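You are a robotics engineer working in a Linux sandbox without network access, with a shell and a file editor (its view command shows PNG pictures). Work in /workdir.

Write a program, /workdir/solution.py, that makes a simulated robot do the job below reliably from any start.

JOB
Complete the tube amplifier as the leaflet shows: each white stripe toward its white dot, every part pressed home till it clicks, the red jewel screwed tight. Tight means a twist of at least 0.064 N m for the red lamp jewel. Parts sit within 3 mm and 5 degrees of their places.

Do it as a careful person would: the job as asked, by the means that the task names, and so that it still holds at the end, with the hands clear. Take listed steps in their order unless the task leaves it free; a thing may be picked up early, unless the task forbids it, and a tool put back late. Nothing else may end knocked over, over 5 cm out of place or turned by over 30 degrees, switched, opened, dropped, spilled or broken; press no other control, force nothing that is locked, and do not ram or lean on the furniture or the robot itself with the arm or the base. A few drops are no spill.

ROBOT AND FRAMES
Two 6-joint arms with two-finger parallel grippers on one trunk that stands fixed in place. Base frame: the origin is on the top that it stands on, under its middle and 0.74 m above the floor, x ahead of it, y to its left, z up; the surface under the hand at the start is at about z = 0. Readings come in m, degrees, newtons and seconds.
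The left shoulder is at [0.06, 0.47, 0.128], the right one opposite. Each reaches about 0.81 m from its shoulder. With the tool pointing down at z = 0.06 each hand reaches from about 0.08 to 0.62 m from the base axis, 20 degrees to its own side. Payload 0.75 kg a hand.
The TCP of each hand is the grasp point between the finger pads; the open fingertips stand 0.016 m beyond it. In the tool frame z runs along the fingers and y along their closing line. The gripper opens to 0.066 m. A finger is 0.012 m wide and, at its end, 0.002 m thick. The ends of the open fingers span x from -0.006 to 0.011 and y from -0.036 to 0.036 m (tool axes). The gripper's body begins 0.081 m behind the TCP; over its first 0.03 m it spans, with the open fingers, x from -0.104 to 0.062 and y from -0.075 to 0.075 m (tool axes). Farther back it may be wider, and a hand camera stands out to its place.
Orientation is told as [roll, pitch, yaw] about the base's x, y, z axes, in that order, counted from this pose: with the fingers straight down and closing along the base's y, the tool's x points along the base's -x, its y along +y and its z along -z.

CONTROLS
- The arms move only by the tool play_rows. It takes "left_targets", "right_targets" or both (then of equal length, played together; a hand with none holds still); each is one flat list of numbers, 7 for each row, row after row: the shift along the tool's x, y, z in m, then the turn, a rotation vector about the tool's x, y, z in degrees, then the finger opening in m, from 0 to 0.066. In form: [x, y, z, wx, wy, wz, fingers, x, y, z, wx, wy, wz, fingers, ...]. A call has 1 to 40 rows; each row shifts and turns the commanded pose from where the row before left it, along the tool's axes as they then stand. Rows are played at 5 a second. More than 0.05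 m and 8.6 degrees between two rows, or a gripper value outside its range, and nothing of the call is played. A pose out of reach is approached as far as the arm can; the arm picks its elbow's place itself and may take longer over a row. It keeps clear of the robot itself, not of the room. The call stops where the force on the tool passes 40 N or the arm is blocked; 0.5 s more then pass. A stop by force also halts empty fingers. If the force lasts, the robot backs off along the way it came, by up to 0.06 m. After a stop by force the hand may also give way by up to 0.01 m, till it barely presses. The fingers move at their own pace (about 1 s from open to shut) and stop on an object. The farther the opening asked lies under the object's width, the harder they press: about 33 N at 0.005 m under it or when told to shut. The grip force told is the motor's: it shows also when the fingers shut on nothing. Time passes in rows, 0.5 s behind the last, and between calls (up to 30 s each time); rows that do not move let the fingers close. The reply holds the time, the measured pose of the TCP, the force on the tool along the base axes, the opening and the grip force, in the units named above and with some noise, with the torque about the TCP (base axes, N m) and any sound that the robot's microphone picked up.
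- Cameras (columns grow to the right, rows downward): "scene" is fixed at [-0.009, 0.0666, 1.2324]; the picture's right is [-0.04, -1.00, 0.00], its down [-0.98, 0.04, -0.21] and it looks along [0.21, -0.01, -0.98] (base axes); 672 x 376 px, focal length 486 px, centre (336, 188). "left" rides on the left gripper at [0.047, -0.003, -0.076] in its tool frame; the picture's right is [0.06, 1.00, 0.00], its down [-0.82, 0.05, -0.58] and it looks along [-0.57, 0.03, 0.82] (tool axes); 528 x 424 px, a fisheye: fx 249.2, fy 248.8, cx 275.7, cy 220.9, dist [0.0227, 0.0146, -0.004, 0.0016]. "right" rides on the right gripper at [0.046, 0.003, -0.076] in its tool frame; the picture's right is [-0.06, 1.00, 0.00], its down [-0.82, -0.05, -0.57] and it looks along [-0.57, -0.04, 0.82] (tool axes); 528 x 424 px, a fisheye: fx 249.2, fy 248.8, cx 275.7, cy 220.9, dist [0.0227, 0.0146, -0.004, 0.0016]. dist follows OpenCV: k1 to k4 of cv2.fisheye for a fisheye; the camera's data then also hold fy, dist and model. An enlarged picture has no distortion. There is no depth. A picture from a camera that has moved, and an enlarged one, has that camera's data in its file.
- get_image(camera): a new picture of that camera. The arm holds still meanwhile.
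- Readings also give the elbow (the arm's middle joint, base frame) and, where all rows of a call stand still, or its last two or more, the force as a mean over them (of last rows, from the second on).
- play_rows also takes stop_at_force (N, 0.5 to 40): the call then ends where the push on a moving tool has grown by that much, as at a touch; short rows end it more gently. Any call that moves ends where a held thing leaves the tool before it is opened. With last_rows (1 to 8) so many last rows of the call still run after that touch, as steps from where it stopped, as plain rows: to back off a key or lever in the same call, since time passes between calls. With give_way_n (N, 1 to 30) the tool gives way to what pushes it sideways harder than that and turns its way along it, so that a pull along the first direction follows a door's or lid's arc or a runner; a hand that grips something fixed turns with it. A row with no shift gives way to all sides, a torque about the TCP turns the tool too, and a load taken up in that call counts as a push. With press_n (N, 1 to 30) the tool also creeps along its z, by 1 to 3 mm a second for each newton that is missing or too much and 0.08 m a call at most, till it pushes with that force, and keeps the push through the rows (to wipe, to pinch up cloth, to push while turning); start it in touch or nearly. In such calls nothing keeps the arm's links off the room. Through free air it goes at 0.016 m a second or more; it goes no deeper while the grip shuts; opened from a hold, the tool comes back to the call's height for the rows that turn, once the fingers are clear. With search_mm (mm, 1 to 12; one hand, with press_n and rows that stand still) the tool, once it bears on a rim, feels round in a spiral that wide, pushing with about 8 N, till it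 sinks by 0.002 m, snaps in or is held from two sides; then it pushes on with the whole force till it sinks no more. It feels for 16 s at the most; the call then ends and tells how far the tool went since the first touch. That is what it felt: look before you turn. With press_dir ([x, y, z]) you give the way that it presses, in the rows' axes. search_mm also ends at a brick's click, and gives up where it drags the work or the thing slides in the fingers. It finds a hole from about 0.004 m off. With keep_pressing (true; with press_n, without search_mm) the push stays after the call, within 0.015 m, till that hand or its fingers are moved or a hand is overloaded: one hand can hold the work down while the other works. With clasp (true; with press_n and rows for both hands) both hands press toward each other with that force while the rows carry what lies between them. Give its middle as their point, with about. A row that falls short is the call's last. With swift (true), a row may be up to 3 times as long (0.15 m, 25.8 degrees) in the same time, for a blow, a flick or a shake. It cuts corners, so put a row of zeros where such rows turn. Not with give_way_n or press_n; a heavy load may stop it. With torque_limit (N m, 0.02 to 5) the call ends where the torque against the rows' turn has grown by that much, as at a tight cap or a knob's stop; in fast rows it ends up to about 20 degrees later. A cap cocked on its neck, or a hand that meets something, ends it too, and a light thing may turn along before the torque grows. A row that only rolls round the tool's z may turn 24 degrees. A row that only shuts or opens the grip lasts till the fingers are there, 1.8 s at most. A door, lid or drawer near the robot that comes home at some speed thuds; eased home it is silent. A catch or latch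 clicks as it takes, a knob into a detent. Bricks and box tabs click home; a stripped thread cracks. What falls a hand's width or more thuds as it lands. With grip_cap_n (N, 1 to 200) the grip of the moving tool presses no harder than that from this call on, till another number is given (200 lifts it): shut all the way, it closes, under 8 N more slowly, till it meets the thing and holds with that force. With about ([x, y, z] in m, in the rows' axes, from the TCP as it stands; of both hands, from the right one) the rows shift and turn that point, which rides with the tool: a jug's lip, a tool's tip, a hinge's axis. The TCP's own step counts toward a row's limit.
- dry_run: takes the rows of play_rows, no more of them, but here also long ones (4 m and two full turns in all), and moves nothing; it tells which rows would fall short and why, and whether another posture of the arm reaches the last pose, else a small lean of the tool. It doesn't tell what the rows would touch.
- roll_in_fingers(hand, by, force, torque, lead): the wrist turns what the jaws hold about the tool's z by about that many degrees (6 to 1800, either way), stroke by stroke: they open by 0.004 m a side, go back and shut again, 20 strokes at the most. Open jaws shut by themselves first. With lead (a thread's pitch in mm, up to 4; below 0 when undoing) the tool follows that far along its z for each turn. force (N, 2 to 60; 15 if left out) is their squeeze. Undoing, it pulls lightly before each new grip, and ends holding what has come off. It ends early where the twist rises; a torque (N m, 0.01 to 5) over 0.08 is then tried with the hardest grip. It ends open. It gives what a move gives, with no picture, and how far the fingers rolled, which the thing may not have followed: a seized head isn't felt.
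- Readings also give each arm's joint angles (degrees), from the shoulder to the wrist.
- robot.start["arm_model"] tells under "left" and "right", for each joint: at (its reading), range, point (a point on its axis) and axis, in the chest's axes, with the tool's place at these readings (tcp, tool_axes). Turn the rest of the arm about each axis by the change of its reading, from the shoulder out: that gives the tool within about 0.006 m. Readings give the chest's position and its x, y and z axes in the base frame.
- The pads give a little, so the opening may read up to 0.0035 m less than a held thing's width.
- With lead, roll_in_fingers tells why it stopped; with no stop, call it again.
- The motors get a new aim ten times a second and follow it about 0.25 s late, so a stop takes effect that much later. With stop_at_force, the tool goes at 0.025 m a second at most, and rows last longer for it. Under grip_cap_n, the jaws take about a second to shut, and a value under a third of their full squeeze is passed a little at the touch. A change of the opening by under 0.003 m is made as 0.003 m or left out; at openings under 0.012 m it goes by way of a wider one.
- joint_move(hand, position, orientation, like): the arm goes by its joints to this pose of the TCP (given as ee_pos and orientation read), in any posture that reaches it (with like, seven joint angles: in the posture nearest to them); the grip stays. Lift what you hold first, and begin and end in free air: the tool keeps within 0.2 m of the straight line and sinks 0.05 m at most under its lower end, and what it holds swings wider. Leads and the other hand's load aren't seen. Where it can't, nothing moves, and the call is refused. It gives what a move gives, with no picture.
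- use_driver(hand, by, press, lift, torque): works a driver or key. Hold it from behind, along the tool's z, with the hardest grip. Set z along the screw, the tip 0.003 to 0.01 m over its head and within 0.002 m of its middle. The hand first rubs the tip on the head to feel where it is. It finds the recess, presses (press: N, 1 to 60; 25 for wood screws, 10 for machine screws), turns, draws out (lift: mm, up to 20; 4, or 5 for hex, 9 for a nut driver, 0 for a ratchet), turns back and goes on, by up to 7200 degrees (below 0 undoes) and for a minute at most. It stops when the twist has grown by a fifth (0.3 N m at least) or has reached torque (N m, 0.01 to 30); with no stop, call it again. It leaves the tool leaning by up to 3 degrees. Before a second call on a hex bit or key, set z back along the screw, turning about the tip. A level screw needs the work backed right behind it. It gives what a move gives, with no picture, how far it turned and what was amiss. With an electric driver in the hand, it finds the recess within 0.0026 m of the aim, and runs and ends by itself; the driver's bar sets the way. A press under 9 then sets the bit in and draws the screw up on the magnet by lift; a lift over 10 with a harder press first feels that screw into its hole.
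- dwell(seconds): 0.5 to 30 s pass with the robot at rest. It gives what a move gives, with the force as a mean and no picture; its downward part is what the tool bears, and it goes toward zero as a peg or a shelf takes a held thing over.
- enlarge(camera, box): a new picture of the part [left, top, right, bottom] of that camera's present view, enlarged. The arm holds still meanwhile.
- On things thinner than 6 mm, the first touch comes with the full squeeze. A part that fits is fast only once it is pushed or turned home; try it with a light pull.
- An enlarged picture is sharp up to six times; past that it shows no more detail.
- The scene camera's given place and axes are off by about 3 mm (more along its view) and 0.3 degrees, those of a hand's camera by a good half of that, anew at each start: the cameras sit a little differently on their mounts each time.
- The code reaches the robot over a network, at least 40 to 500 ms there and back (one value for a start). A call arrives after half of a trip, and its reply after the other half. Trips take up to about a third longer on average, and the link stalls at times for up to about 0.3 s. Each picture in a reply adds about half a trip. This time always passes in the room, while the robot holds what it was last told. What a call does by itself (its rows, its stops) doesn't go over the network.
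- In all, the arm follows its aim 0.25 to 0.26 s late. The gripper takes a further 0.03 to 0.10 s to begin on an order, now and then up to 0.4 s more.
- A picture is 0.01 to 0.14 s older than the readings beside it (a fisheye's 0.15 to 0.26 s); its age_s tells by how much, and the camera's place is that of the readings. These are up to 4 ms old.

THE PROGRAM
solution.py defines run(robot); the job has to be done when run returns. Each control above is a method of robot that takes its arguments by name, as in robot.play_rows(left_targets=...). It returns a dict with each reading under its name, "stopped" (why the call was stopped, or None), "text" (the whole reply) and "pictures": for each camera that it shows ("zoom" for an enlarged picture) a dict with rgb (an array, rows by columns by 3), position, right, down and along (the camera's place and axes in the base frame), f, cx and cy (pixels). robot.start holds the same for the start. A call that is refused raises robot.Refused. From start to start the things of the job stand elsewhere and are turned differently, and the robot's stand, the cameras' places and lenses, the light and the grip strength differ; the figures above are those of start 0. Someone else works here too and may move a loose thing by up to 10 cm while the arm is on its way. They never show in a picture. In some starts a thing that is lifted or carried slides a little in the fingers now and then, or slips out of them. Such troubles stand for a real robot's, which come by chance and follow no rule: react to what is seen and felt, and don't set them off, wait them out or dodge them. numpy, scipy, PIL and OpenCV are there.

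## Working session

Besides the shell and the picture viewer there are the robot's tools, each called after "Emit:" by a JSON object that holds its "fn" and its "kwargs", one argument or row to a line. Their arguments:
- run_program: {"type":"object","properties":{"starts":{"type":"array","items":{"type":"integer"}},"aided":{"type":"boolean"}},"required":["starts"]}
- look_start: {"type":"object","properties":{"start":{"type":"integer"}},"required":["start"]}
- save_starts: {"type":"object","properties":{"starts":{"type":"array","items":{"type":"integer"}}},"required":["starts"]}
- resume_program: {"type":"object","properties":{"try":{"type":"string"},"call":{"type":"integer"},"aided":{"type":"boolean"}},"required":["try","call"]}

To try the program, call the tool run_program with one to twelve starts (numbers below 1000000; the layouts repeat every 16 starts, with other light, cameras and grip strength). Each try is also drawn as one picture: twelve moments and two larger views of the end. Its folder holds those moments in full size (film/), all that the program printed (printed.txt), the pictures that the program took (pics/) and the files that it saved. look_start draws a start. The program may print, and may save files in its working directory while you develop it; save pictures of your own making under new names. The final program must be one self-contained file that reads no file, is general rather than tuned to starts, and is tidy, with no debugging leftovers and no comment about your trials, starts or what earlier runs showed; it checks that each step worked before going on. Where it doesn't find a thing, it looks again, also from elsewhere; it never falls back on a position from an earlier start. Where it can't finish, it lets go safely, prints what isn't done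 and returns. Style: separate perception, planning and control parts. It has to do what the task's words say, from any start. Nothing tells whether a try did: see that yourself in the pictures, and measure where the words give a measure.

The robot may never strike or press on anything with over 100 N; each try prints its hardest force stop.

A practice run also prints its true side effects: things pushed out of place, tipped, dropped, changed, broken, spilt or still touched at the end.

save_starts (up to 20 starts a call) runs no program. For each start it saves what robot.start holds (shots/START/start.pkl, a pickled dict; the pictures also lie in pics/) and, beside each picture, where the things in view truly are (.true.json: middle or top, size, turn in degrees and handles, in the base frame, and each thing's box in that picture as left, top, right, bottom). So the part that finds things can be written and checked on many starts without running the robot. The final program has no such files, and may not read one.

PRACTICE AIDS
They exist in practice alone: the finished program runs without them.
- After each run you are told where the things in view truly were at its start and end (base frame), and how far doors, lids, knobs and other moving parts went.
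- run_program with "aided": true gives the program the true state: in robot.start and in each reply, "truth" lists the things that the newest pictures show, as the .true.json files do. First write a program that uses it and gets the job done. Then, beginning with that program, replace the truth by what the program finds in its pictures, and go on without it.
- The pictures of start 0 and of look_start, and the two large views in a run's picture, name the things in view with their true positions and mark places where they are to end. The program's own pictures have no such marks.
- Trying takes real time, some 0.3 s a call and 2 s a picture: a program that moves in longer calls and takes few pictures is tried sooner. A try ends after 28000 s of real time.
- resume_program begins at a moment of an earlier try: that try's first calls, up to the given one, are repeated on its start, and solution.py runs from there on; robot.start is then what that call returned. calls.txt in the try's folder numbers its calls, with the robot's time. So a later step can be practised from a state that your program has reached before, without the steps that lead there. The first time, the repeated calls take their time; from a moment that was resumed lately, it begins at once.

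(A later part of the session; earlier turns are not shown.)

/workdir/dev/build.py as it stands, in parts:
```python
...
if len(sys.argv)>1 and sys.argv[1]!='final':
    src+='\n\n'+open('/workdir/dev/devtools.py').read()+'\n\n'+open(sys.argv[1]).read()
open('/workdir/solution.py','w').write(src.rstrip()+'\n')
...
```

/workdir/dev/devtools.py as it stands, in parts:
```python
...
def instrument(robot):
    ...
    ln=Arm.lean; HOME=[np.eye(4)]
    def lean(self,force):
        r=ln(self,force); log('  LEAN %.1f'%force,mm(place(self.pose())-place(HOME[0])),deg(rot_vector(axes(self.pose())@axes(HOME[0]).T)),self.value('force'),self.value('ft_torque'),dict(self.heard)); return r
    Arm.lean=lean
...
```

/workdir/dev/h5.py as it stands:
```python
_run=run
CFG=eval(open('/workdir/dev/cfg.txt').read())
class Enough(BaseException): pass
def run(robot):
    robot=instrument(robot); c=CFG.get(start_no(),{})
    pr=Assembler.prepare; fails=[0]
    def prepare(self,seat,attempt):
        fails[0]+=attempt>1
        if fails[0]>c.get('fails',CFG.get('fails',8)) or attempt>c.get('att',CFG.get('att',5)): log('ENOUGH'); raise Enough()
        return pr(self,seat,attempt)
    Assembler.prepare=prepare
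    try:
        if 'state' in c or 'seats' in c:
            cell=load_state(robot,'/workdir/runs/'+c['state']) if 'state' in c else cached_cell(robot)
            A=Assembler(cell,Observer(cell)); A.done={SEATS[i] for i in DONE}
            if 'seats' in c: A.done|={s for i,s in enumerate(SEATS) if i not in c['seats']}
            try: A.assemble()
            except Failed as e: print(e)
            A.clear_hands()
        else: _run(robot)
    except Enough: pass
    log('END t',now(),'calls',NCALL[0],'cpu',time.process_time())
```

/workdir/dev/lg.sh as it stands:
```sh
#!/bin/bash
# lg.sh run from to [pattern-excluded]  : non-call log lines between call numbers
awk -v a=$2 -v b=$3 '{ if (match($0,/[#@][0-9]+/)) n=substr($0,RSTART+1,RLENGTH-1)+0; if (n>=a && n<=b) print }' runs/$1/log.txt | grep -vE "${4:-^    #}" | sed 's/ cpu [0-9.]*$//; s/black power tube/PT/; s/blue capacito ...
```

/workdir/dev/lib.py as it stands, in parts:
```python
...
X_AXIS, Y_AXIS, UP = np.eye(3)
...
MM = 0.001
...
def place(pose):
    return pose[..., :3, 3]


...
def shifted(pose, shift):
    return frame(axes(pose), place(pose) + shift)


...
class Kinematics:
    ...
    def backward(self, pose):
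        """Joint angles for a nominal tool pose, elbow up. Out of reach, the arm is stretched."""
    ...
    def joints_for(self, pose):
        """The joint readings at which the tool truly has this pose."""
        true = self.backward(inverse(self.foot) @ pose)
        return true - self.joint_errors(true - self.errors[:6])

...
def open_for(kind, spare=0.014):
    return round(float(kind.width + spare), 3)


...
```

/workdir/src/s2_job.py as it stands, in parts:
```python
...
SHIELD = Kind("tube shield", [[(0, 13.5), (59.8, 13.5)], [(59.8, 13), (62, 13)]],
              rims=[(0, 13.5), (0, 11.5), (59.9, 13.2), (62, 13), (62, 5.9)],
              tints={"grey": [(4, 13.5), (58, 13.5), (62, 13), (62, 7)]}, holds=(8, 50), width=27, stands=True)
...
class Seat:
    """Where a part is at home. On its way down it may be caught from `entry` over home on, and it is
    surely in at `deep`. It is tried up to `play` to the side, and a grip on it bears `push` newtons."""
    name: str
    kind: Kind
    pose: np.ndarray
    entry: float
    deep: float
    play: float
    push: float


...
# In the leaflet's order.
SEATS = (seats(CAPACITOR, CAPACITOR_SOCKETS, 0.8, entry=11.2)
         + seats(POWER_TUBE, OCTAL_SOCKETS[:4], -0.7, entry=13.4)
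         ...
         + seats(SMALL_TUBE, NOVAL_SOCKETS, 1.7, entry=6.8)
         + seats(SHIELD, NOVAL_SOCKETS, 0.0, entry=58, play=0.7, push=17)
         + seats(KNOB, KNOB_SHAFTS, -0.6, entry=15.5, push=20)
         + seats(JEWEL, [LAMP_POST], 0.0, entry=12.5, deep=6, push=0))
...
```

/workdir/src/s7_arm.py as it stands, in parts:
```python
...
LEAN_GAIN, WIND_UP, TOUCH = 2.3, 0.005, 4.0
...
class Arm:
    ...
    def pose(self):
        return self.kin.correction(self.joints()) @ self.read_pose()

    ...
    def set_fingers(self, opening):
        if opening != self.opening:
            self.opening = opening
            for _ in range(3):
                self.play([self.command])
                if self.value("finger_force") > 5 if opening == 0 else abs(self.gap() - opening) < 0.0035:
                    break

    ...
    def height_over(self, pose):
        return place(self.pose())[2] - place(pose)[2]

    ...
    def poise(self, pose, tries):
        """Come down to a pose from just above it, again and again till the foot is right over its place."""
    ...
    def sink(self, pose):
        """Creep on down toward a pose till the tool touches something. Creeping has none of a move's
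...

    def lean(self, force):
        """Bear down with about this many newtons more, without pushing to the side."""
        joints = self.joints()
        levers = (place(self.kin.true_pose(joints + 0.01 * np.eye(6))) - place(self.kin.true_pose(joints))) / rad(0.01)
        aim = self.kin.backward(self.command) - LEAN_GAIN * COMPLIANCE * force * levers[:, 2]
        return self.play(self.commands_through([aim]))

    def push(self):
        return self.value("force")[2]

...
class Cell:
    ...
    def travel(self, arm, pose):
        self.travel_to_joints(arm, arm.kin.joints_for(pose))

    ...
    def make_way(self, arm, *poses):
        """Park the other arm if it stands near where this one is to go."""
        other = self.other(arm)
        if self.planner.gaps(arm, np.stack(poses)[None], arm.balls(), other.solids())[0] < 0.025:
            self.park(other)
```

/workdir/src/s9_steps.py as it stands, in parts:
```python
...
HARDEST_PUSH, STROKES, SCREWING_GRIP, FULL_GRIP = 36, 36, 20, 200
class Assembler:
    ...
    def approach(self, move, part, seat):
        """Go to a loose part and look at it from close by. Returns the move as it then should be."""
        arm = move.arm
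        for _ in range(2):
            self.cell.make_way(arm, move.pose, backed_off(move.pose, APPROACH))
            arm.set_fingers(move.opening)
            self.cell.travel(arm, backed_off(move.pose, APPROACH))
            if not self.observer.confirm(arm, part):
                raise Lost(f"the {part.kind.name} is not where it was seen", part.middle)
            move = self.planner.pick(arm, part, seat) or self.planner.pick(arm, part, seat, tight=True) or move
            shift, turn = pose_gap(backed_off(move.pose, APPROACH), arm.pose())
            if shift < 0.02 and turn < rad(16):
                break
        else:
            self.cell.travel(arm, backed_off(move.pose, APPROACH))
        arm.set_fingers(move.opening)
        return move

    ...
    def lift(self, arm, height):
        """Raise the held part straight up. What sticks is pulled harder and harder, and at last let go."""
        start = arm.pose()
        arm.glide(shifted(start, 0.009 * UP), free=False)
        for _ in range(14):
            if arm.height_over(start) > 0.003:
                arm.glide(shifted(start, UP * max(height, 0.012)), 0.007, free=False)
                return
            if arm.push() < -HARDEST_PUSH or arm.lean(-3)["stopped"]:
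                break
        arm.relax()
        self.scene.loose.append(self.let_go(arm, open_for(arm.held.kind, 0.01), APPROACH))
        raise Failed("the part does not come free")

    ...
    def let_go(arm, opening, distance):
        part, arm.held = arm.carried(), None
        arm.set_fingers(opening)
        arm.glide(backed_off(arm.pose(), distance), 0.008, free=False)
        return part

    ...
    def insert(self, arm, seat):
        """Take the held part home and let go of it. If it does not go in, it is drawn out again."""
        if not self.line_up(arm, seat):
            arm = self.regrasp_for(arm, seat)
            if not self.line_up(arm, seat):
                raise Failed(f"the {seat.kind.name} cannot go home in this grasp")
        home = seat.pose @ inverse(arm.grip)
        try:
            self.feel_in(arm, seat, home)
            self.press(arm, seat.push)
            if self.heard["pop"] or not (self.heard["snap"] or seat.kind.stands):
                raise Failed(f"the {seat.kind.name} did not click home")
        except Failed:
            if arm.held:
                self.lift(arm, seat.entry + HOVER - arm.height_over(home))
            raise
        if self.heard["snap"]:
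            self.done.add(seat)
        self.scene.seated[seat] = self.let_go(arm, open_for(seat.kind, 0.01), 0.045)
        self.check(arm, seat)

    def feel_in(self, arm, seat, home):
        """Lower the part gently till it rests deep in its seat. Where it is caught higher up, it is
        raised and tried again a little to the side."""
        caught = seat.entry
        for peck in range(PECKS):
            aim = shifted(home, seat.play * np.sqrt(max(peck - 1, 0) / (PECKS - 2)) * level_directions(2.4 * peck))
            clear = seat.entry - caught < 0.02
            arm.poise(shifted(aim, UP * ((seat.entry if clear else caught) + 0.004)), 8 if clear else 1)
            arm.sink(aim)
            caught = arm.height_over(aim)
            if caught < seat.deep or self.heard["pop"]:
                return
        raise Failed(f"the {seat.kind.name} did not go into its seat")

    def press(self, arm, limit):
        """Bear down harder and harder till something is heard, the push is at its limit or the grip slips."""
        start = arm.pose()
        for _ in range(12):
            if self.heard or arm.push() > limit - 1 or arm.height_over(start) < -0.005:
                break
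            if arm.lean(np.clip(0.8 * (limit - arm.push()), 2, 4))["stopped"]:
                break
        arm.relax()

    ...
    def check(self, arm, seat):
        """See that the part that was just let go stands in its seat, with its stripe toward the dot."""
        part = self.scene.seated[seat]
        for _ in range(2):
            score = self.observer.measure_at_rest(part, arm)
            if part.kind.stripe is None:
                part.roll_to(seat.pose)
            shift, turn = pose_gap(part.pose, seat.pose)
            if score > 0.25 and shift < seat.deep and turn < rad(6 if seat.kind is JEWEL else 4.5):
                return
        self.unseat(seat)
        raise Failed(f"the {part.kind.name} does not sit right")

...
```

```bash
cd /workdir; dev/lg.sh 022_start3 0 400 | grep -vE "confirm|LIFT|REGRASP|TAKE|LINE_UP|STROKE" | cut -c1-170
```

```text
FILL@4 t7 13 KNOB 1 attempt 1
CLOSE_ON@8 t14 right tilt 0 at [-222.2 -194.2 19.0] q[ 72. -10. 146.   2.  45. -55.]
  measure_held@23 KNOB r=ok score [0.57 0.41] moved [-0.1 0.1 0.2] turn [0.0 -0.0 0.1] grip [2.7 0.1 8.0] axis [0.2 0.0] known 1 stripes ['-0:0.72', '-101:0.00']
FEEL_IN@23 t39 tilt 0.2 q[ 60.  20.  86.   1.  74. -10.]
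  POISE tries 8 [0.9 -1.7 -0.2]
  SINK from [0.9 -1.7 19.3] to [0.1 -0.2 1.2] tcp [-0.0 -0.3 1.2] calls 3 [-0.4, 0.0, 2.0] {}
PRESS@42 t60 
  LEAN 4.0 [-0.1 -0.2 1.1] [0.3 -0.4 0.3] [2.2, 2.2, 7.8] [-0.04, 0.07, 0.02] {}
  LEAN 4.0 [-0.1 -0.2 1.1] [0.2 -0.4 0.3] [0.2, 0.5, 10.4] [0.06, -0.01, 0.04] {}
  LEAN 4.0 [-0.1 -0.2 1.0] [0.2 -0.4 0.3] [0.5, 0.5, 14.2] [-0.02, 0.01, 0.01] {}
  LEAN 4.0 [-0.2 -0.1 1.0] [0.2 -0.4 0.3] [-0.9, -0.8, 17.7] [-0.01, 0.01, 0.04] {}
  LEAN 2.0 [-0.2 -0.1 0.9] [0.2 -0.4 0.3] [0.0, 1.6, 20.3] [-0.01, 0.03, 0.04] {}
CHECK@50 t69 
  measure_at_rest@53 KNOB r=0.707 score [0.68 0.52] moved [0.3 0.7 -0.6] turn [0.1 0.3 -0.6] at [-65.8 -13.0 57.7] axis [0.1 -0.2] roll -0.3 known 1 stripes ['0:1.14', '-
PRESS_ON_TOP@53 t70 
  POISE tries 3 [2.5 1.0 1.0]
  SINK from [2.5 1.0 8.0] to [1.8 0.8 1.5] tcp [1.6 0.7 1.5] calls 2 [0.8, -0.5, 3.2] {}
PRESS@64 t84 
  LEAN 4.0 [1.6 0.8 1.4] [0.0 -0.4 -0.0] [-0.9, -2.4, 8.1] [-0.04, -0.07, 0.03] {}
  LEAN 4.0 [1.6 1.0 1.3] [0.0 -0.4 -0.0] [1.4, 0.7, 13.1] [-0.02, -0.02, 0.06] {}
  LEAN 4.0 [1.5 1.0 1.2] [0.0 -0.4 -0.0] [0.0, -1.9, 16.8] [-0.07, -0.07, 0.01] {}
  LEAN 4.0 [1.5 1.1 1.2] [0.0 -0.4 -0.0] [1.0, 0.1, 21.2] [-0.15, 0.05, 0.07] {}
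  LEAN 4.0 [1.5 1.3 1.2] [0.1 -0.5 -0.0] [1.1, 1.4, 24.9] [-0.21, 0.01, 0.03] {}
  LEAN 4.0 [1.7 1.2 0.1] [0.1 -0.5 -0.0] [1.6, 0.9, 25.7] [0.05, 0.15, 0.07] {'snap': 1}
FILL@72 t92 14 KNOB 2 attempt 1
CLOSE_ON@83 t115 right tilt 16 at [228.7 -71.8 17.8] q[  37.   57.   38.  -13.   78. -115.]
  measure_held@100 KNOB r=ok score [0.59 0.55] moved [-0.0 0.1 -0.7] turn [0.2 0.2 2.2] grip [2.4 0.0 10.3] axis [16.0 -0.1] known 1 stripes ['-0:0.46', '131:0.01']
FEEL_IN@100 t136 tilt 16.2 q[ 63.  20.  88. -10.  84. -45.]
  POISE tries 4 [-0.1 -0.0 -1.1]
  SINK from [-0.1 -0.0 18.4] to [0.2 -0.2 1.4] tcp [0.1 -0.2 1.4] calls 3 [-1.2, -0.8, 3.4] {}
PRESS@111 t149 
  LEAN 4.0 [0.0 -0.1 1.3] [0.1 -0.2 0.3] [-0.1, -1.0, 6.0] [0.02, 0.0, 0.08] {}
  LEAN 4.0 [0.0 -0.0 1.2] [0.1 -0.3 0.3] [0.0, 2.6, 15.1] [-0.15, 0.01, 0.02] {}
  LEAN 3.9 [0.1 0.1 1.1] [0.2 -0.3 0.3] [-0.6, -0.6, 16.9] [-0.07, -0.08, 0.05] {}
  LEAN 2.5 [0.1 0.2 1.1] [0.2 -0.3 0.3] [0.6, 0.5, 20.4] [-0.26, -0.04, 0.01] {}
CHECK@118 t158 
  measure_at_rest@121 KNOB r=0.696 score [0.64 0.5 ] moved [-0.0 -0.1 0.5] turn [0.4 0.3 -0.3] at [-66.0 -59.3 58.4] axis [-0.0 -0.5] roll 0.0 known 1 stripes ['-0:0.89',
PRESS_ON_TOP@121 t159 
  POISE tries 3 [-0.5 0.5 -1.2]
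  SINK from [-0.5 0.5 5.8] to [-0.7 0.4 1.5] tcp [-0.8 0.3 1.5] calls 2 [-0.1, -1.2, 4.2] {}
PRESS@132 t173 
  LEAN 4.0 [-0.8 0.4 1.4] [0.4 -0.2 -0.1] [0.8, 1.0, 9.1] [-0.1, 0.03, -0.03] {}
  LEAN 4.0 [-0.8 0.4 1.3] [0.4 -0.2 -0.1] [-0.5, 0.1, 12.8] [-0.02, -0.05, 0.03] {}
  LEAN 4.0 [-0.8 0.4 1.3] [0.3 -0.0 -0.1] [-0.7, 0.1, 15.0] [-0.06, -0.15, 0.0] {}
  LEAN 4.0 [-0.9 0.4 1.2] [0.3 -0.0 -0.1] [-0.6, 0.6, 18.8] [-0.05, -0.02, -0.03] {}
  LEAN 4.0 [-0.9 0.5 1.1] [0.3 -0.0 -0.1] [-1.4, 0.1, 21.7] [-0.1, -0.07, -0.01] {}
  LEAN 4.0 [-1.0 0.7 0.1] [0.3 -0.0 0.0] [0.0, 2.0, 24.8] [-0.13, -0.14, -0.08] {'snap': 1}
FILL@140 t181 15 KNOB 3 attempt 1
CLOSE_ON@150 t208 right tilt 24 at [-141.5 -408.0 26.1] q[ -2.  -6. 144.  -1.  66.   0.]
PUT_DOWN@157 t218 
CLOSE_ON@165 t234 right tilt 0 at [-190.0 129.5 19.0] q[ 79.  43.  63.   1.  74. -56.]
  measure_held@181 KNOB r=ok score [0.51 0.48] moved [-0.1 -0.1 -0.1] turn [0.1 0.1 -0.7] grip [2.3 -0.2 8.6] axis [-0.2 -0.0] known 1 stripes ['0:0.42', '-2:0.53']
FEEL_IN@181 t257 tilt 0.2 q[ 53.   6. 107.   2.  67. -68.]
  POISE tries 3 [0.1 -0.4 0.8]
  SINK from [0.1 -0.4 20.3] to [0.5 0.1 1.9] tcp [0.4 0.1 1.9] calls 3 [1.5, 0.3, 6.0] {}
PRESS@190 t269 
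  LEAN 4.0 [0.4 0.1 1.9] [0.1 -0.3 0.3] [-0.1, 0.1, 8.8] [0.04, 0.01, 0.03] {}
  LEAN 4.0 [0.5 0.1 1.7] [0.0 -0.4 0.3] [1.1, 0.8, 13.6] [-0.08, 0.0, 0.05] {}
  LEAN 4.0 [0.4 0.1 1.6] [-0.0 -0.3 0.2] [0.0, -0.8, 15.6] [0.02, -0.08, 0.0] {}
  LEAN 3.5 [0.2 -0.0 1.5] [-0.2 -0.3 0.3] [0.3, -0.8, 19.0] [-0.08, -0.01, -0.02] {}
  LEAN 2.0 [-0.0 0.2 0.8] [-0.2 -0.3 0.3] [0.9, 0.2, 21.1] [-0.02, 0.11, 0.09] {'snap': 1}
CHECK@198 t279 
  measure_at_rest@201 KNOB r=0.729 score [0.65 0.59] moved [-0.2 -0.2 -0.7] turn [0.0 0.6 -1.9] at [-66.1 -105.4 56.7] axis [0.4 0.2] roll -1.6 known 1 stripes ['1:0.43',
FILL@201 t280 16 red jewel attempt 1
CLOSE_ON@205 t286 right tilt 16 at [210.2 -14.6 19.5] q[ 34.  57.  39.  11.  72. -38.]
PUT_DOWN@214 t297 
CLOSE_ON@223 t322 right tilt 0 at [-219.1 122.5 19.0] q[ 82.  40.  67.   1.  72. 150.]
  measure_held@241 red jewel r=ok score [0.47 0.46] moved [0.3 0.5 0.3] turn [-0.2 -0.1 0.0] grip [3.6 0.4 8.8] axis [0.2 -0.0] known 0 stripes []
FEEL_IN@241 t351 tilt 0.2 q[ 47.  -2. 117.   1.  65. 119.]
  POISE tries 3 [-0.2 -0.1 -0.5]
  SINK from [-0.2 -0.1 16.0] to [0.5 0.3 3.6] tcp [0.4 0.2 3.6] calls 3 [0.9, 1.4, 2.5] {}
PRESS@250 t363 
CHECK@253 t367 
  measure_at_rest@256 red jewel r=0.661 score [0.62 0.49] moved [-0.0 -0.0 -2.4] turn [-0.1 0.4 0.0] at [-72.1 -157.3 60.1] axis [0.5 0.2] roll 0.0 known 0 stripes []
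SCREW_TIGHT@256 t368 
  measure_at_rest@366 red jewel r=0.675 score [0.64 0.49] moved [-0.2 -0.0 -3.0] turn [0.3 1.0 0.0] at [-72.5 -157.3 57.1] axis [1.4 -0.1] roll 0.0 known 0 stripes []
CLEAR_HANDS@366 t602 
END t 617.4 calls 370
```

```bash
cd /workdir; dev/lg.sh 019_start100 335 351 XXXX 150 ; dev/lg.sh 019_start105 330 346 XXXX 150; dev/lg.sh 019_start105 380 395 XXXX 150
```

```text
    #335 t400.7 l dwel p[70.4 -11.5 138.0] F[-3.8, 2.8, -1.1] T[-0.07, 0.0, -0.01] gap 30.7/33 
    #337 t402.1 r dwel p[-46.8 -43.9 156.7] F[0.1, -6.1, -1.2] T[-0.04, 0.07, 0.08] gap 66.0/0 
  measure_held@338 CAP r=ok score [0.79 0.72] moved [0.6 -0.3 -1.1] turn [0.0 -0.1 -0.0] grip [2.1 0.4 23.6] axis [-0.3 0.2] known 0 stripes []
FEEL_IN@338 t402 tilt 0.4 q[ 44.  30.  63.   1.  87. -70.]
    #339 t404.6 l play2 p[69.1 -13.2 129.4] F[4.7, -4.1, 0.3] T[0.04, 0.01, -0.02] gap 30.7/33 
    #340 t405.7 l play2 p[68.4 -12.2 125.1] F[2.8, -3.1, 7.4] T[-0.21, -0.34, -0.08] gap 30.7/33 
  BEAR 9 CAP [-0.4 0.4 10.1] [2.8, -3.1, 7.4] {}
    #341 t406.7 l play2 p[69.2 -12.7 121.9] F[3.4, -2.0, 9.6] T[-0.01, -0.1, 0.02] gap 30.7/33 
  BEAR 9 CAP [0.4 -0.1 6.9] [3.4, -2.0, 9.6] {}
PRESS@341 t407 
    #342 t407.8 l play2 p[69.4 -12.5 119.7] F[3.6, -1.9, 16.3] T[0.07, -0.08, -0.01] gap 30.7/33 
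  BEAR 12 CAP [0.7 0.2 4.7] [3.6, -1.9, 16.3] {}
    #343 t408.9 l play2 p[69.1 -12.5 119.1] F[-0.4, 0.7, 18.1] T[-0.06, -0.18, -0.02] gap 30.7/33 
  BEAR 16 CAP [0.4 0.1 4.1] [-0.4, 0.7, 18.1] {}
    #344 t410.0 l play2 p[69.1 -12.5 118.6] F[1.0, -1.0, 24.0] T[0.14, -0.01, 0.01] gap 30.7/33 
  BEAR 20 CAP [0.4 0.1 3.6] [1.0, -1.0, 24.0] {}
    #345 t411.1 l play2 p[69.2 -13.0 114.5] F[1.9, -0.6, 23.5] T[0.08, -0.18, -0.05] gap 30.7/34 heard: snap
  BEAR 24 CAP [0.5 -0.3 -0.4] [1.9, -0.6, 23.5] {'snap': 1}
    #346 t412.0 l play1 p[69.4 -13.0 114.4] F[-0.7, 0.4, -0.8] T[0.01, -0.07, -0.02] gap 30.7/33 
    #347 t413.1 l play1 p[69.3 -12.9 114.5] F[0.0, 0.1, -0.7] T[-0.03, -0.05, 0.01] gap 41.6/0 
    #348 t415.0 l play6 p[69.2 -11.9 158.7] F[-1.6, 2.5, -1.7] T[-0.09, -0.06, -0.05] gap 41.6/0 
CHECK@348 t415 
    #349 t416.1 l dwel p[69.1 -11.9 159.1] F[-1.6, 2.8, -1.7] T[-0.06, 0.02, -0.07] gap 41.6/0 
  measure_at_rest@351 CAP r=0.817 score [0.82 0.73] moved [-0.3 0.2 0.4] turn [-0.7 -0.2 0.0] at [70.3 -11.2 57.7] axis [-0.0 0.4] roll -0.0 known 0 s
FILL@351 t416 1 CAP 2
TAKE@351 t416 
    #330 t376.3 r dwel p[72.6 -9.0 137.7] F[-4.2, -6.9, -2.5] T[0.01, -0.04, -0.08] gap 30.8/33 
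    #332 t377.7 l dwel p[-97.0 43.0 156.7] F[0.0, -1.0, 1.5] T[-0.05, 0.0, 0.08] gap 65.5/0 
  measure_held@333 CAP r=ok score [0.79 0.75] moved [0.0 0.0 -0.1] turn [0.1 0.1 -0.0] grip [10.2 0.2 20.9] axis [-16.0 -0.2] known 0 stripes []
FEEL_IN@333 t378 tilt 16.2 q[54. 48. 33. -4. 87. 28.]
    #334 t379.2 r play2 p[74.7 -8.3 127.6] F[5.8, 7.8, 1.3] T[-0.03, 0.05, 0.08] gap 30.8/33 
    #335 t380.4 r play2 p[74.3 -8.8 119.7] F[3.4, 3.5, 8.6] T[0.15, -0.21, -0.01] gap 30.8/33 
  BEAR 9 CAP [0.9 0.3 5.5] [3.4, 3.5, 8.6] {}
PRESS@335 t380 
    #336 t381.5 r play2 p[74.0 -9.1 118.5] F[-1.5, -1.9, 13.1] T[0.08, -0.18, 0.01] gap 30.8/33 
  BEAR 12 CAP [0.5 -0.0 4.3] [-1.5, -1.9, 13.1] {}
    #337 t382.6 r play2 p[73.9 -9.2 118.1] F[0.1, -2.0, 17.1] T[0.08, -0.22, 0.02] gap 30.8/33 
  BEAR 16 CAP [0.4 -0.1 3.9] [0.1, -2.0, 17.1] {}
    #338 t383.6 r play2 p[74.1 -9.6 117.7] F[0.8, 0.9, 21.1] T[0.07, -0.19, 0.06] gap 30.8/33 
  BEAR 20 CAP [0.6 -0.5 3.5] [0.8, 0.9, 21.1] {}
    #339 t384.7 r play2 p[73.6 -9.6 117.0] F[2.9, 4.1, 26.5] T[0.05, -0.15, -0.04] gap 30.8/33 
  BEAR 24 CAP [0.1 -0.6 2.9] [2.9, 4.1, 26.5] {}
    #340 t385.8 r play2 p[72.4 -9.9 113.7] F[-1.6, -4.7, 23.0] T[0.12, -0.22, 0.01] gap 30.8/33 heard: snap
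  BEAR 27 CAP [-1.1 -0.8 -0.5] [-1.6, -4.7, 23.0] {'snap': 1}
    #341 t386.8 r play2 p[72.4 -9.7 113.6] F[-0.5, 0.6, 0.6] T[-0.07, 0.06, 0.02] gap 30.8/33 
    #342 t387.9 r play1 p[72.6 -9.4 113.8] F[0.1, 0.1, 0.5] T[-0.04, 0.06, -0.02] gap 41.7/0 
    #343 t389.7 r play6 p[63.1 -15.8 153.9] F[-0.7, 0.1, -2.3] T[0.04, 0.0, -0.07] gap 41.7/0 
CHECK@343 t390 
    #344 t390.9 r dwel p[63.0 -16.0 154.6] F[0.3, 0.0, -2.5] T[0.03, -0.03, -0.01] gap 41.7/0 
  measure_at_rest@346 CAP r=0.823 score [0.77 0.79] moved [0.8 0.0 0.3] turn [1.3 -2.2 -0.0] at [70.1 -11.0 57.7] axis [-1.2 -1.1] roll 0.0 known 0 st
FILL@346 t391 1 CAP 2
TAKE@346 t391 
    #380 t451.2 l play40 p[-33.2 21.0 130.2] F[-0.6, 5.0, -0.3] T[-0.04, 0.07, 0.07] gap 65.9/0 
    #381 t453.2 l play7 p[-31.3 -50.1 132.5] F[-0.8, 6.1, 1.0] T[-0.07, -0.02, 0.11] gap 65.9/0 
    #382 t454.4 r dwel p[69.7 -64.4 138.0] F[-1.9, -1.4, -1.8] T[0.01, 0.05, 0.08] gap 30.4/33 
    #384 t455.8 l dwel p[-31.4 -50.7 133.1] F[-1.1, 4.6, 1.0] T[-0.03, 0.04, 0.05] gap 65.9/0 
  measure_held@385 CAP r=ok score [0.78 0.75] moved [0.3 -0.2 -0.6] turn [0.1 0.0 0.0] grip [4.8 -0.2 23.3] axis [-7.3 -0.2] known 0 stripes []
FEEL_IN@385 t456 tilt 7.3 q[ 47.  44.  39.   9.  95. -56.]
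    #386 t457.4 r play2 p[70.7 -63.3 128.6] F[1.0, 1.6, 0.7] T[-0.03, 0.01, 0.04] gap 30.4/33 
    #387 t458.4 r play2 p[69.7 -64.0 122.0] F[1.0, 1.9, 6.8] T[0.05, 0.01, 0.04] gap 30.4/33 
  BEAR 9 CAP [0.5 -0.6 7.0] [1.0, 1.9, 6.8] {}
PRESS@387 t458 
    #388 t459.5 r play2 p[69.6 -64.2 118.6] F[1.0, 1.5, 14.4] T[0.0, -0.06, -0.01] gap 30.4/33 
  BEAR 12 CAP [0.3 -0.8 3.6] [1.0, 1.5, 14.4] {}
    #389 t460.6 r play2 p[69.5 -63.9 114.6] F[0.8, 1.4, 16.5] T[0.0, -0.1, 0.01] gap 30.4/33 heard: snap
  BEAR 16 CAP [0.2 -0.5 -0.3] [0.8, 1.4, 16.5] {'snap': 1}
    #390 t461.5 r play1 p[69.5 -63.9 114.6] F[0.2, -0.2, 0.1] T[-0.09, 0.14, 0.07] gap 30.4/33 
    #391 t462.6 r play1 p[70.1 -63.2 114.8] F[1.5, 1.9, -0.1] T[-0.04, 0.03, 0.04] gap 41.7/0 
    #392 t464.4 r play6 p[69.4 -67.4 159.7] F[-6.9, -6.6, -3.4] T[-0.02, -0.05, -0.07] gap 41.7/0 
CHECK@392 t464 
    #393 t465.6 r dwel p[69.5 -67.5 159.9] F[-6.7, -7.1, -2.7] T[-0.02, -0.03, -0.1] gap 41.7/0 
  measure_at_rest@395 CAP r=0.841 score [0.81 0.78] moved [0.0 0.5 -0.1] turn [1.2 -0.0 -0.0] at [70.2 -65.0 57.4] axis [0.1 -0.5] roll -0.2 known 0 s
FILL@395 t466 2 PT 1
TAKE@395 t466 
```

```bash
cd /workdir; dev/lg.sh 022_start2 172 197 XXXX 150 ; dev/lg.sh 022_start2 237 249 XXXX 150; dev/lg.sh 022_start2 318 333 XXXX 150
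```

```text
  measure_held@172 SH r=ok score [0.7  0.69] moved [0.6 -0.1 0.2] turn [0.3 0.4 -0.0] grip [3.0 0.4 21.8] axis [-0.1 0.6] known 0 stripes []
FEEL_IN@172 t280 tilt 0.6 q[ 54.   2.  96.  -3.  83. -77.]
    #173 t282.6 l play1 p[-71.0 146.9 178.2] F[0.1, -0.6, 1.0] T[0.05, 0.05, -0.02] gap 25.8/33 
    #174 t283.6 l play1 p[-70.9 146.8 170.5] F[0.3, -0.1, 1.8] T[0.06, 0.09, -0.03] gap 25.8/33 
    #175 t284.6 l play1 p[-72.6 148.8 179.2] F[-0.7, -0.3, -1.7] T[-0.03, -0.06, 0.06] gap 25.8/33 
    #176 t285.7 l play1 p[-72.1 147.6 171.5] F[-0.4, 0.9, 1.0] T[-0.05, -0.03, -0.04] gap 25.8/34 
    #177 t286.6 l play1 p[-71.9 148.4 179.9] F[-1.0, 0.2, -2.9] T[-0.02, -0.05, 0.05] gap 25.8/33 
    #178 t287.6 l play1 p[-71.5 146.7 173.2] F[0.2, -1.3, 1.4] T[0.08, 0.01, 0.0] gap 25.8/33 
  POISE tries 3 [-0.4 -0.3 1.4]
    #179 t289.4 l play5 p[-71.7 146.7 162.3] F[0.4, -0.6, 2.0] T[0.05, 0.02, -0.03] gap 25.8/33 
    #180 t291.2 l play5 p[-71.8 146.7 152.7] F[0.6, -1.5, 2.2] T[0.03, 0.01, -0.03] gap 25.8/33 
    #181 t293.0 l play5 p[-71.9 147.0 142.6] F[0.4, -0.7, 2.2] T[0.05, 0.04, -0.01] gap 25.8/33 
    #182 t294.8 l play5 p[-71.7 147.0 132.2] F[-0.5, -0.8, 1.4] T[0.03, 0.04, -0.03] gap 25.8/33 
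    #183 t296.6 l play5 p[-71.6 146.9 122.8] F[0.1, -0.5, 1.7] T[0.05, 0.01, -0.01] gap 25.8/33 
    #184 t298.3 l play5 p[-71.1 146.8 117.8] F[0.5, 0.5, 4.0] T[-0.37, 0.12, -0.11] gap 25.8/33 
    #185 t300.1 l play5 p[-71.0 146.7 117.2] F[-0.3, -0.5, 4.4] T[-0.19, 0.07, -0.03] gap 25.8/33 
    #186 t301.9 l play5 p[-71.1 146.7 116.2] F[0.4, 0.0, 4.9] T[-0.24, 0.15, -0.08] gap 25.8/33 
    #187 t303.7 l play5 p[-70.9 146.9 115.6] F[-1.9, -0.1, 5.2] T[-0.27, 0.2, -0.07] gap 25.8/34 
    #188 t305.5 l play5 p[-70.9 147.0 115.1] F[-0.7, 0.6, 5.9] T[-0.24, 0.18, -0.05] gap 25.8/33 
    #189 t307.2 l play5 p[-71.0 146.8 114.7] F[0.4, -0.1, 5.4] T[-0.32, 0.24, -0.05] gap 25.8/33 
  SINK from [-0.4 -0.3 63.4] to [0.4 -0.6 4.9] tcp [0.4 -0.2 4.9] calls 11 [0.4, -0.1, 5.4] {}
    #190 t308.2 l play1 p[-72.4 149.7 130.2] F[0.7, -0.2, -1.6] T[-0.12, -0.02, 0.07] gap 25.8/33 heard: pop
    #191 t309.2 l play1 p[-71.9 147.7 122.3] F[0.6, -0.6, 2.3] T[0.03, 0.07, 0.0] gap 25.8/33 
  POISE tries 1 [-0.6 0.7 3.6]
    #192 t311.0 l play5 p[-71.3 147.1 115.7] F[1.3, 1.4, 7.1] T[-0.38, 0.44, -0.03] gap 25.8/33 
    #193 t312.8 l play5 p[-71.4 147.1 114.7] F[0.1, 0.9, 3.7] T[-0.33, 0.23, -0.03] gap 25.8/33 
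    #194 t314.5 l play5 p[-71.5 147.1 114.3] F[0.3, 1.0, 5.7] T[-0.26, 0.27, -0.03] gap 25.8/33 
  SINK from [-0.6 0.7 12.5] to [-0.0 0.0 4.5] tcp [-0.2 0.1 4.5] calls 3 [0.3, 1.0, 5.7] {'pop': 1}
PRESS@194 t314 
    #195 t315.5 l play1 p[-71.6 147.4 116.1] F[1.1, -1.4, -4.0] T[-0.16, -0.19, 0.04] gap 25.8/32 
LIFT@195 t316 
    #196 t316.5 l play1 p[-72.4 148.5 130.9] F[-0.9, -0.5, -2.5] T[-0.04, -0.06, 0.05] gap 25.8/33 
    #197 t318.7 l play7 p[-72.1 148.6 185.4] F[-0.5, 0.8, -2.7] T[-0.02, -0.05, 0.08] gap 25.8/33 
!! insert@197 Failed: the SH did not click home
FILL@197 t319 7 ST 1 attempt 2
PUT_DOWN@197 t319 
  measure_held@237 SH r=ok score [0.63 0.7 ] moved [0.3 0.3 0.2] turn [0.1 0.1 -0.0] grip [1.9 -0.3 21.8] axis [0.2 -0.1] known 0 stripes []
FEEL_IN@237 t390 tilt 0.3 q[ 53.   2.  97.  -3.  83. 117.]
    #238 t391.8 l play1 p[-68.1 151.1 178.3] F[-2.6, 1.3, -0.5] T[-0.02, 0.0, 0.01] gap 25.5/33 
    #239 t392.7 l play1 p[-67.8 150.5 170.2] F[0.7, -0.7, 2.2] T[0.04, 0.1, -0.01] gap 25.5/32 
    #240 t393.7 l play1 p[-70.1 153.1 178.8] F[0.8, 0.6, -2.4] T[-0.06, -0.05, 0.01] gap 25.5/33 
    #241 t394.7 l play1 p[-68.8 151.1 172.0] F[-0.3, -1.6, 1.1] T[0.06, 0.01, 0.04] gap 25.5/33 
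  POISE tries 2 [-0.1 -0.3 0.3]
    #242 t396.5 l play5 p[-68.7 151.3 161.6] F[0.3, -0.8, 1.7] T[0.06, 0.0, 0.0] gap 25.5/33 
    #243 t398.2 l play5 p[-68.8 151.4 151.2] F[0.8, 0.0, 1.6] T[0.06, -0.02, -0.01] gap 25.5/33 
    #244 t400.0 l play5 p[-69.1 151.7 141.0] F[-0.3, -0.7, 1.6] T[0.06, 0.0, -0.08] gap 25.5/33 
    #245 t401.8 l play5 p[-68.7 151.6 131.4] F[0.7, 0.0, 2.1] T[0.02, 0.06, -0.02] gap 25.5/33 
    #246 t403.6 l play5 p[-68.5 151.2 121.9] F[-0.2, -0.8, 1.3] T[0.0, 0.05, -0.06] gap 25.5/33 
    #247 t405.4 l play5 p[-68.2 151.0 112.1] F[-0.4, -0.7, 1.7] T[0.05, 0.01, 0.0] gap 25.5/33 
    #248 t407.2 l play5 p[-68.3 150.8 111.1] F[-0.5, 0.0, 9.0] T[-0.01, 0.06, -0.05] gap 25.5/33 
    #249 t408.9 l play5 p[-68.4 150.9 111.2] F[0.8, 0.4, 3.5] T[-0.09, 0.02, -0.04] gap 25.5/33 
  SINK from [-0.1 -0.3 62.3] to [0.1 -0.2 1.5] tcp [0.1 -0.1 1.5] calls 8 [0.8, 0.4, 3.5] {}
PRESS@249 t409 
  measure_held@318 SH r=ok score [0.74 0.65] moved [0.1 -0.3 0.4] turn [-0.1 -0.2 -0.0] grip [4.0 0.7 21.0] axis [-0.2 -0.1] known 0 stripes []
FEEL_IN@318 t513 tilt 0.2 q[  58.   10.   86.   -3.   86. -160.]
    #319 t514.9 l play1 p[-71.2 97.2 178.2] F[0.0, -0.2, 1.8] T[0.06, 0.0, 0.08] gap 25.2/33 
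    #320 t515.9 l play1 p[-70.8 96.8 171.3] F[0.9, 0.0, 2.1] T[0.07, -0.02, 0.04] gap 25.2/32 
    #321 t516.9 l play1 p[-72.8 99.9 177.0] F[0.8, -0.1, -3.2] T[-0.01, 0.04, -0.03] gap 25.2/33 
    #322 t517.8 l play1 p[-71.5 97.8 171.4] F[0.5, -1.1, 1.4] T[0.04, 0.0, -0.05] gap 25.2/34 
    #323 t518.8 l play1 p[-72.4 99.1 176.1] F[-1.8, 3.2, -2.2] T[-0.04, -0.02, -0.04] gap 25.2/33 
    #324 t519.8 l play1 p[-71.5 97.1 170.7] F[0.8, 0.1, 1.2] T[0.09, -0.02, -0.09] gap 25.2/33 
    #325 t520.8 l play1 p[-72.6 99.2 176.5] F[-0.5, 0.4, -3.2] T[-0.05, -0.01, 0.04] gap 25.2/33 
    #326 t521.7 l play1 p[-71.8 97.8 170.6] F[0.2, -0.9, 2.0] T[0.04, -0.03, 0.06] gap 25.2/33 
  POISE tries 4 [0.1 -0.3 -0.4]
    #327 t523.5 l play5 p[-71.6 97.9 158.5] F[1.0, -1.1, 2.2] T[0.02, 0.09, -0.02] gap 25.2/33 
    #328 t525.3 l play5 p[-72.0 98.4 147.5] F[0.8, -0.3, 1.4] T[0.01, 0.06, -0.02] gap 25.2/33 
    #329 t527.1 l play5 p[-71.7 97.8 135.4] F[0.3, 0.2, 1.4] T[0.02, 0.03, -0.04] gap 25.2/33 
    #330 t528.9 l play5 p[-72.5 98.2 124.0] F[0.3, -0.2, 1.8] T[0.04, 0.04, -0.04] gap 25.2/33 
    #331 t530.6 l play5 p[-72.2 97.8 113.1] F[0.6, -1.4, 1.2] T[0.04, 0.05, -0.04] gap 25.2/33 
    #332 t532.4 l play5 p[-71.5 97.2 109.6] F[0.0, -0.1, 9.3] T[0.01, 0.06, -0.03] gap 25.2/32 
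    #333 t534.2 l play5 p[-71.7 97.3 109.7] F[0.9, -0.6, 3.4] T[-0.11, -0.06, -0.06] gap 25.2/33 
  SINK from [0.1 -0.3 61.6] to [0.4 -0.8 0.8] tcp [0.1 -0.5 0.7] calls 7 [0.9, -0.6, 3.4] {}
PRESS@333 t534 
```

```bash
cd /workdir; python3 - <<'E'
def sub(p,*pairs):
    s=open(p).read()
    for a,b in zip(pairs[::2],pairs[1::2]):
        assert s.count(a)==1,(p,a,s.count(a)); s=s.replace(a,b)
    open(p,'w').write(s)
open('dev/ed.py','w').write('''def sub(p,*pairs):
    p='/workdir/'+p; s=open(p).read()
    for a,b in zip(pairs[::2],pairs[1::2]):
        assert s.count(a)==1,(p,a,s.count(a)); s=s.replace(a,b)
    open(p,'w').write(s)
''')
sub('src/s2_job.py',
'''    """Where a part is at home. On its way down it may be caught from `entry` over home on, and it is
    surely in at `deep`. It is tried up to `play` to the side, and a grip on it bears `push` newtons."""''',
'''    """Where a part is at home. On its way down it may be caught from `entry` over home on, and it is
    surely in at `deep`. It is tried up to `play` to the side, and pushed in the grip with up to `push`
    newtons."""''',
"0.8, entry=11.2)","0.8, entry=11.2, deep=9.3)",
"entry=58, play=0.7, push=17)","entry=58, deep=40, play=1.2, push=0)",
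"entry=15.5, push=20)","entry=15.5, push=24)")
sub('src/s7_arm.py',
'''    def lean(self, force):
        """Bear down with about this many newtons more, without pushing to the side."""
        joints = self.joints()
''','''    def lean(self, force, since):
        """Bear down with about this many newtons more, without pushing to the side, and make up for
        what has given way since the tool had that pose."""
        joints = self.joints()
        given = self.kin.joints_for(shifted(self.pose(), self.height_over(since) * UP)) - joints
''',
"aim = self.kin.backward(self.command) - LEAN_GAIN","aim = self.kin.backward(self.command) + 0.8 * given - LEAN_GAIN")
sub('src/s9_steps.py',
'arm.lean(-3)["stopped"]','arm.lean(-3, arm.pose())["stopped"]',
'''            self.press(arm, seat.push)
''','''            if seat.kind is not SHIELD:
                self.press(arm, seat.push, home)
''',
'''        self.scene.seated[seat] = self.let_go(arm, open_for(seat.kind, 0.01), 0.045)
''','''        drop = max(arm.height_over(home) - 0.004, 0.0)
        part = self.scene.seated[seat] = self.let_go(arm, open_for(seat.kind, 0.01), 0.045 + drop)
        part.pose = shifted(part.pose, -drop * UP)
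''',
'''            clear = seat.entry - caught < 0.02
            arm.poise(shifted(aim, UP * ((seat.entry if clear else caught) + 0.004)), 8 if clear else 1)
            arm.sink(aim)
            caught = arm.height_over(aim)
            if caught < seat.deep or self.heard["pop"]:
''','''            arm.poise(shifted(aim, UP * (seat.entry + 0.004)), 8)
            arm.sink(aim)
            if arm.height_over(aim) < seat.deep or self.heard["pop"]:
''',
'''        caught = seat.entry
''','',
'''    def press(self, arm, limit):
        """Bear down harder and harder till something is heard, the push is at its limit or the grip slips."""
        start = arm.pose()
        for _ in range(12):
            if self.heard or arm.push() > limit - 1 or arm.height_over(start) < -0.005:
                break
            if arm.lean(np.clip(0.8 * (limit - arm.push()), 2, 4))["stopped"]:
                break
''','''    def press(self, arm, limit, home):
        """Bear down harder and harder till something is heard, the push is at its limit or the grip slips."""
        last = arm.pose()
        for _ in range(14):
            if self.heard or arm.push() > limit - 1 or arm.height_over(home) < -0.004:
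                break
            since, last = last, arm.pose()
            if arm.lean(np.clip(0.8 * (limit - arm.push()), 2, 4), since)["stopped"]:
                break
''',
'''        arm = move.arm
        self.cell.make_way(arm, move.pose)
        arm.set_fingers(move.opening)
        self.cell.travel(arm, shifted(move.pose, 0.02 * UP))
        arm.poise(shifted(move.pose, 0.007 * UP), 3)
        arm.sink(move.pose)
        if arm.height_over(move.pose) < seat.deep:
            self.press(arm, HARDEST_PUSH)
''','''        arm, proud = move.arm, place(self.scene.seated[seat].pose)[2] - place(seat.pose)[2]
        self.cell.make_way(arm, move.pose)
        arm.set_fingers(move.opening)
        self.cell.travel(arm, shifted(move.pose, (proud + 0.02) * UP))
        arm.poise(shifted(move.pose, (proud + 0.006) * UP), 3)
        arm.sink(move.pose)
        if arm.height_over(move.pose) < proud + 0.003:
            self.press(arm, HARDEST_PUSH, move.pose)
''',
'''        part = self.scene.seated[seat]
        for _ in range(2):''','''        part, leeway = self.scene.seated[seat], 3 * MM if seat in self.done else min(seat.deep, 9 * MM)
        for _ in range(2):''',
"shift < seat.deep and turn","shift < leeway and turn")
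sub('dev/devtools.py',"def lean(self,force):\n        r=ln(self,force)","def lean(self,force,*a):\n        r=ln(self,force,*a)")
E
cat > dev/cfg.txt <<'E'
{'fails':4,'att':4,
 1:dict(seats=[0,1,2,6]),
 2:dict(seats=[7,8,9,10,11,12]),
 5:dict(seats=[7,8,9,10,11,12]),
 4:dict(seats=[0,1,9,12]),
}
E
python3 dev/build.py dev/h5.py
```

```text
(no output)
```

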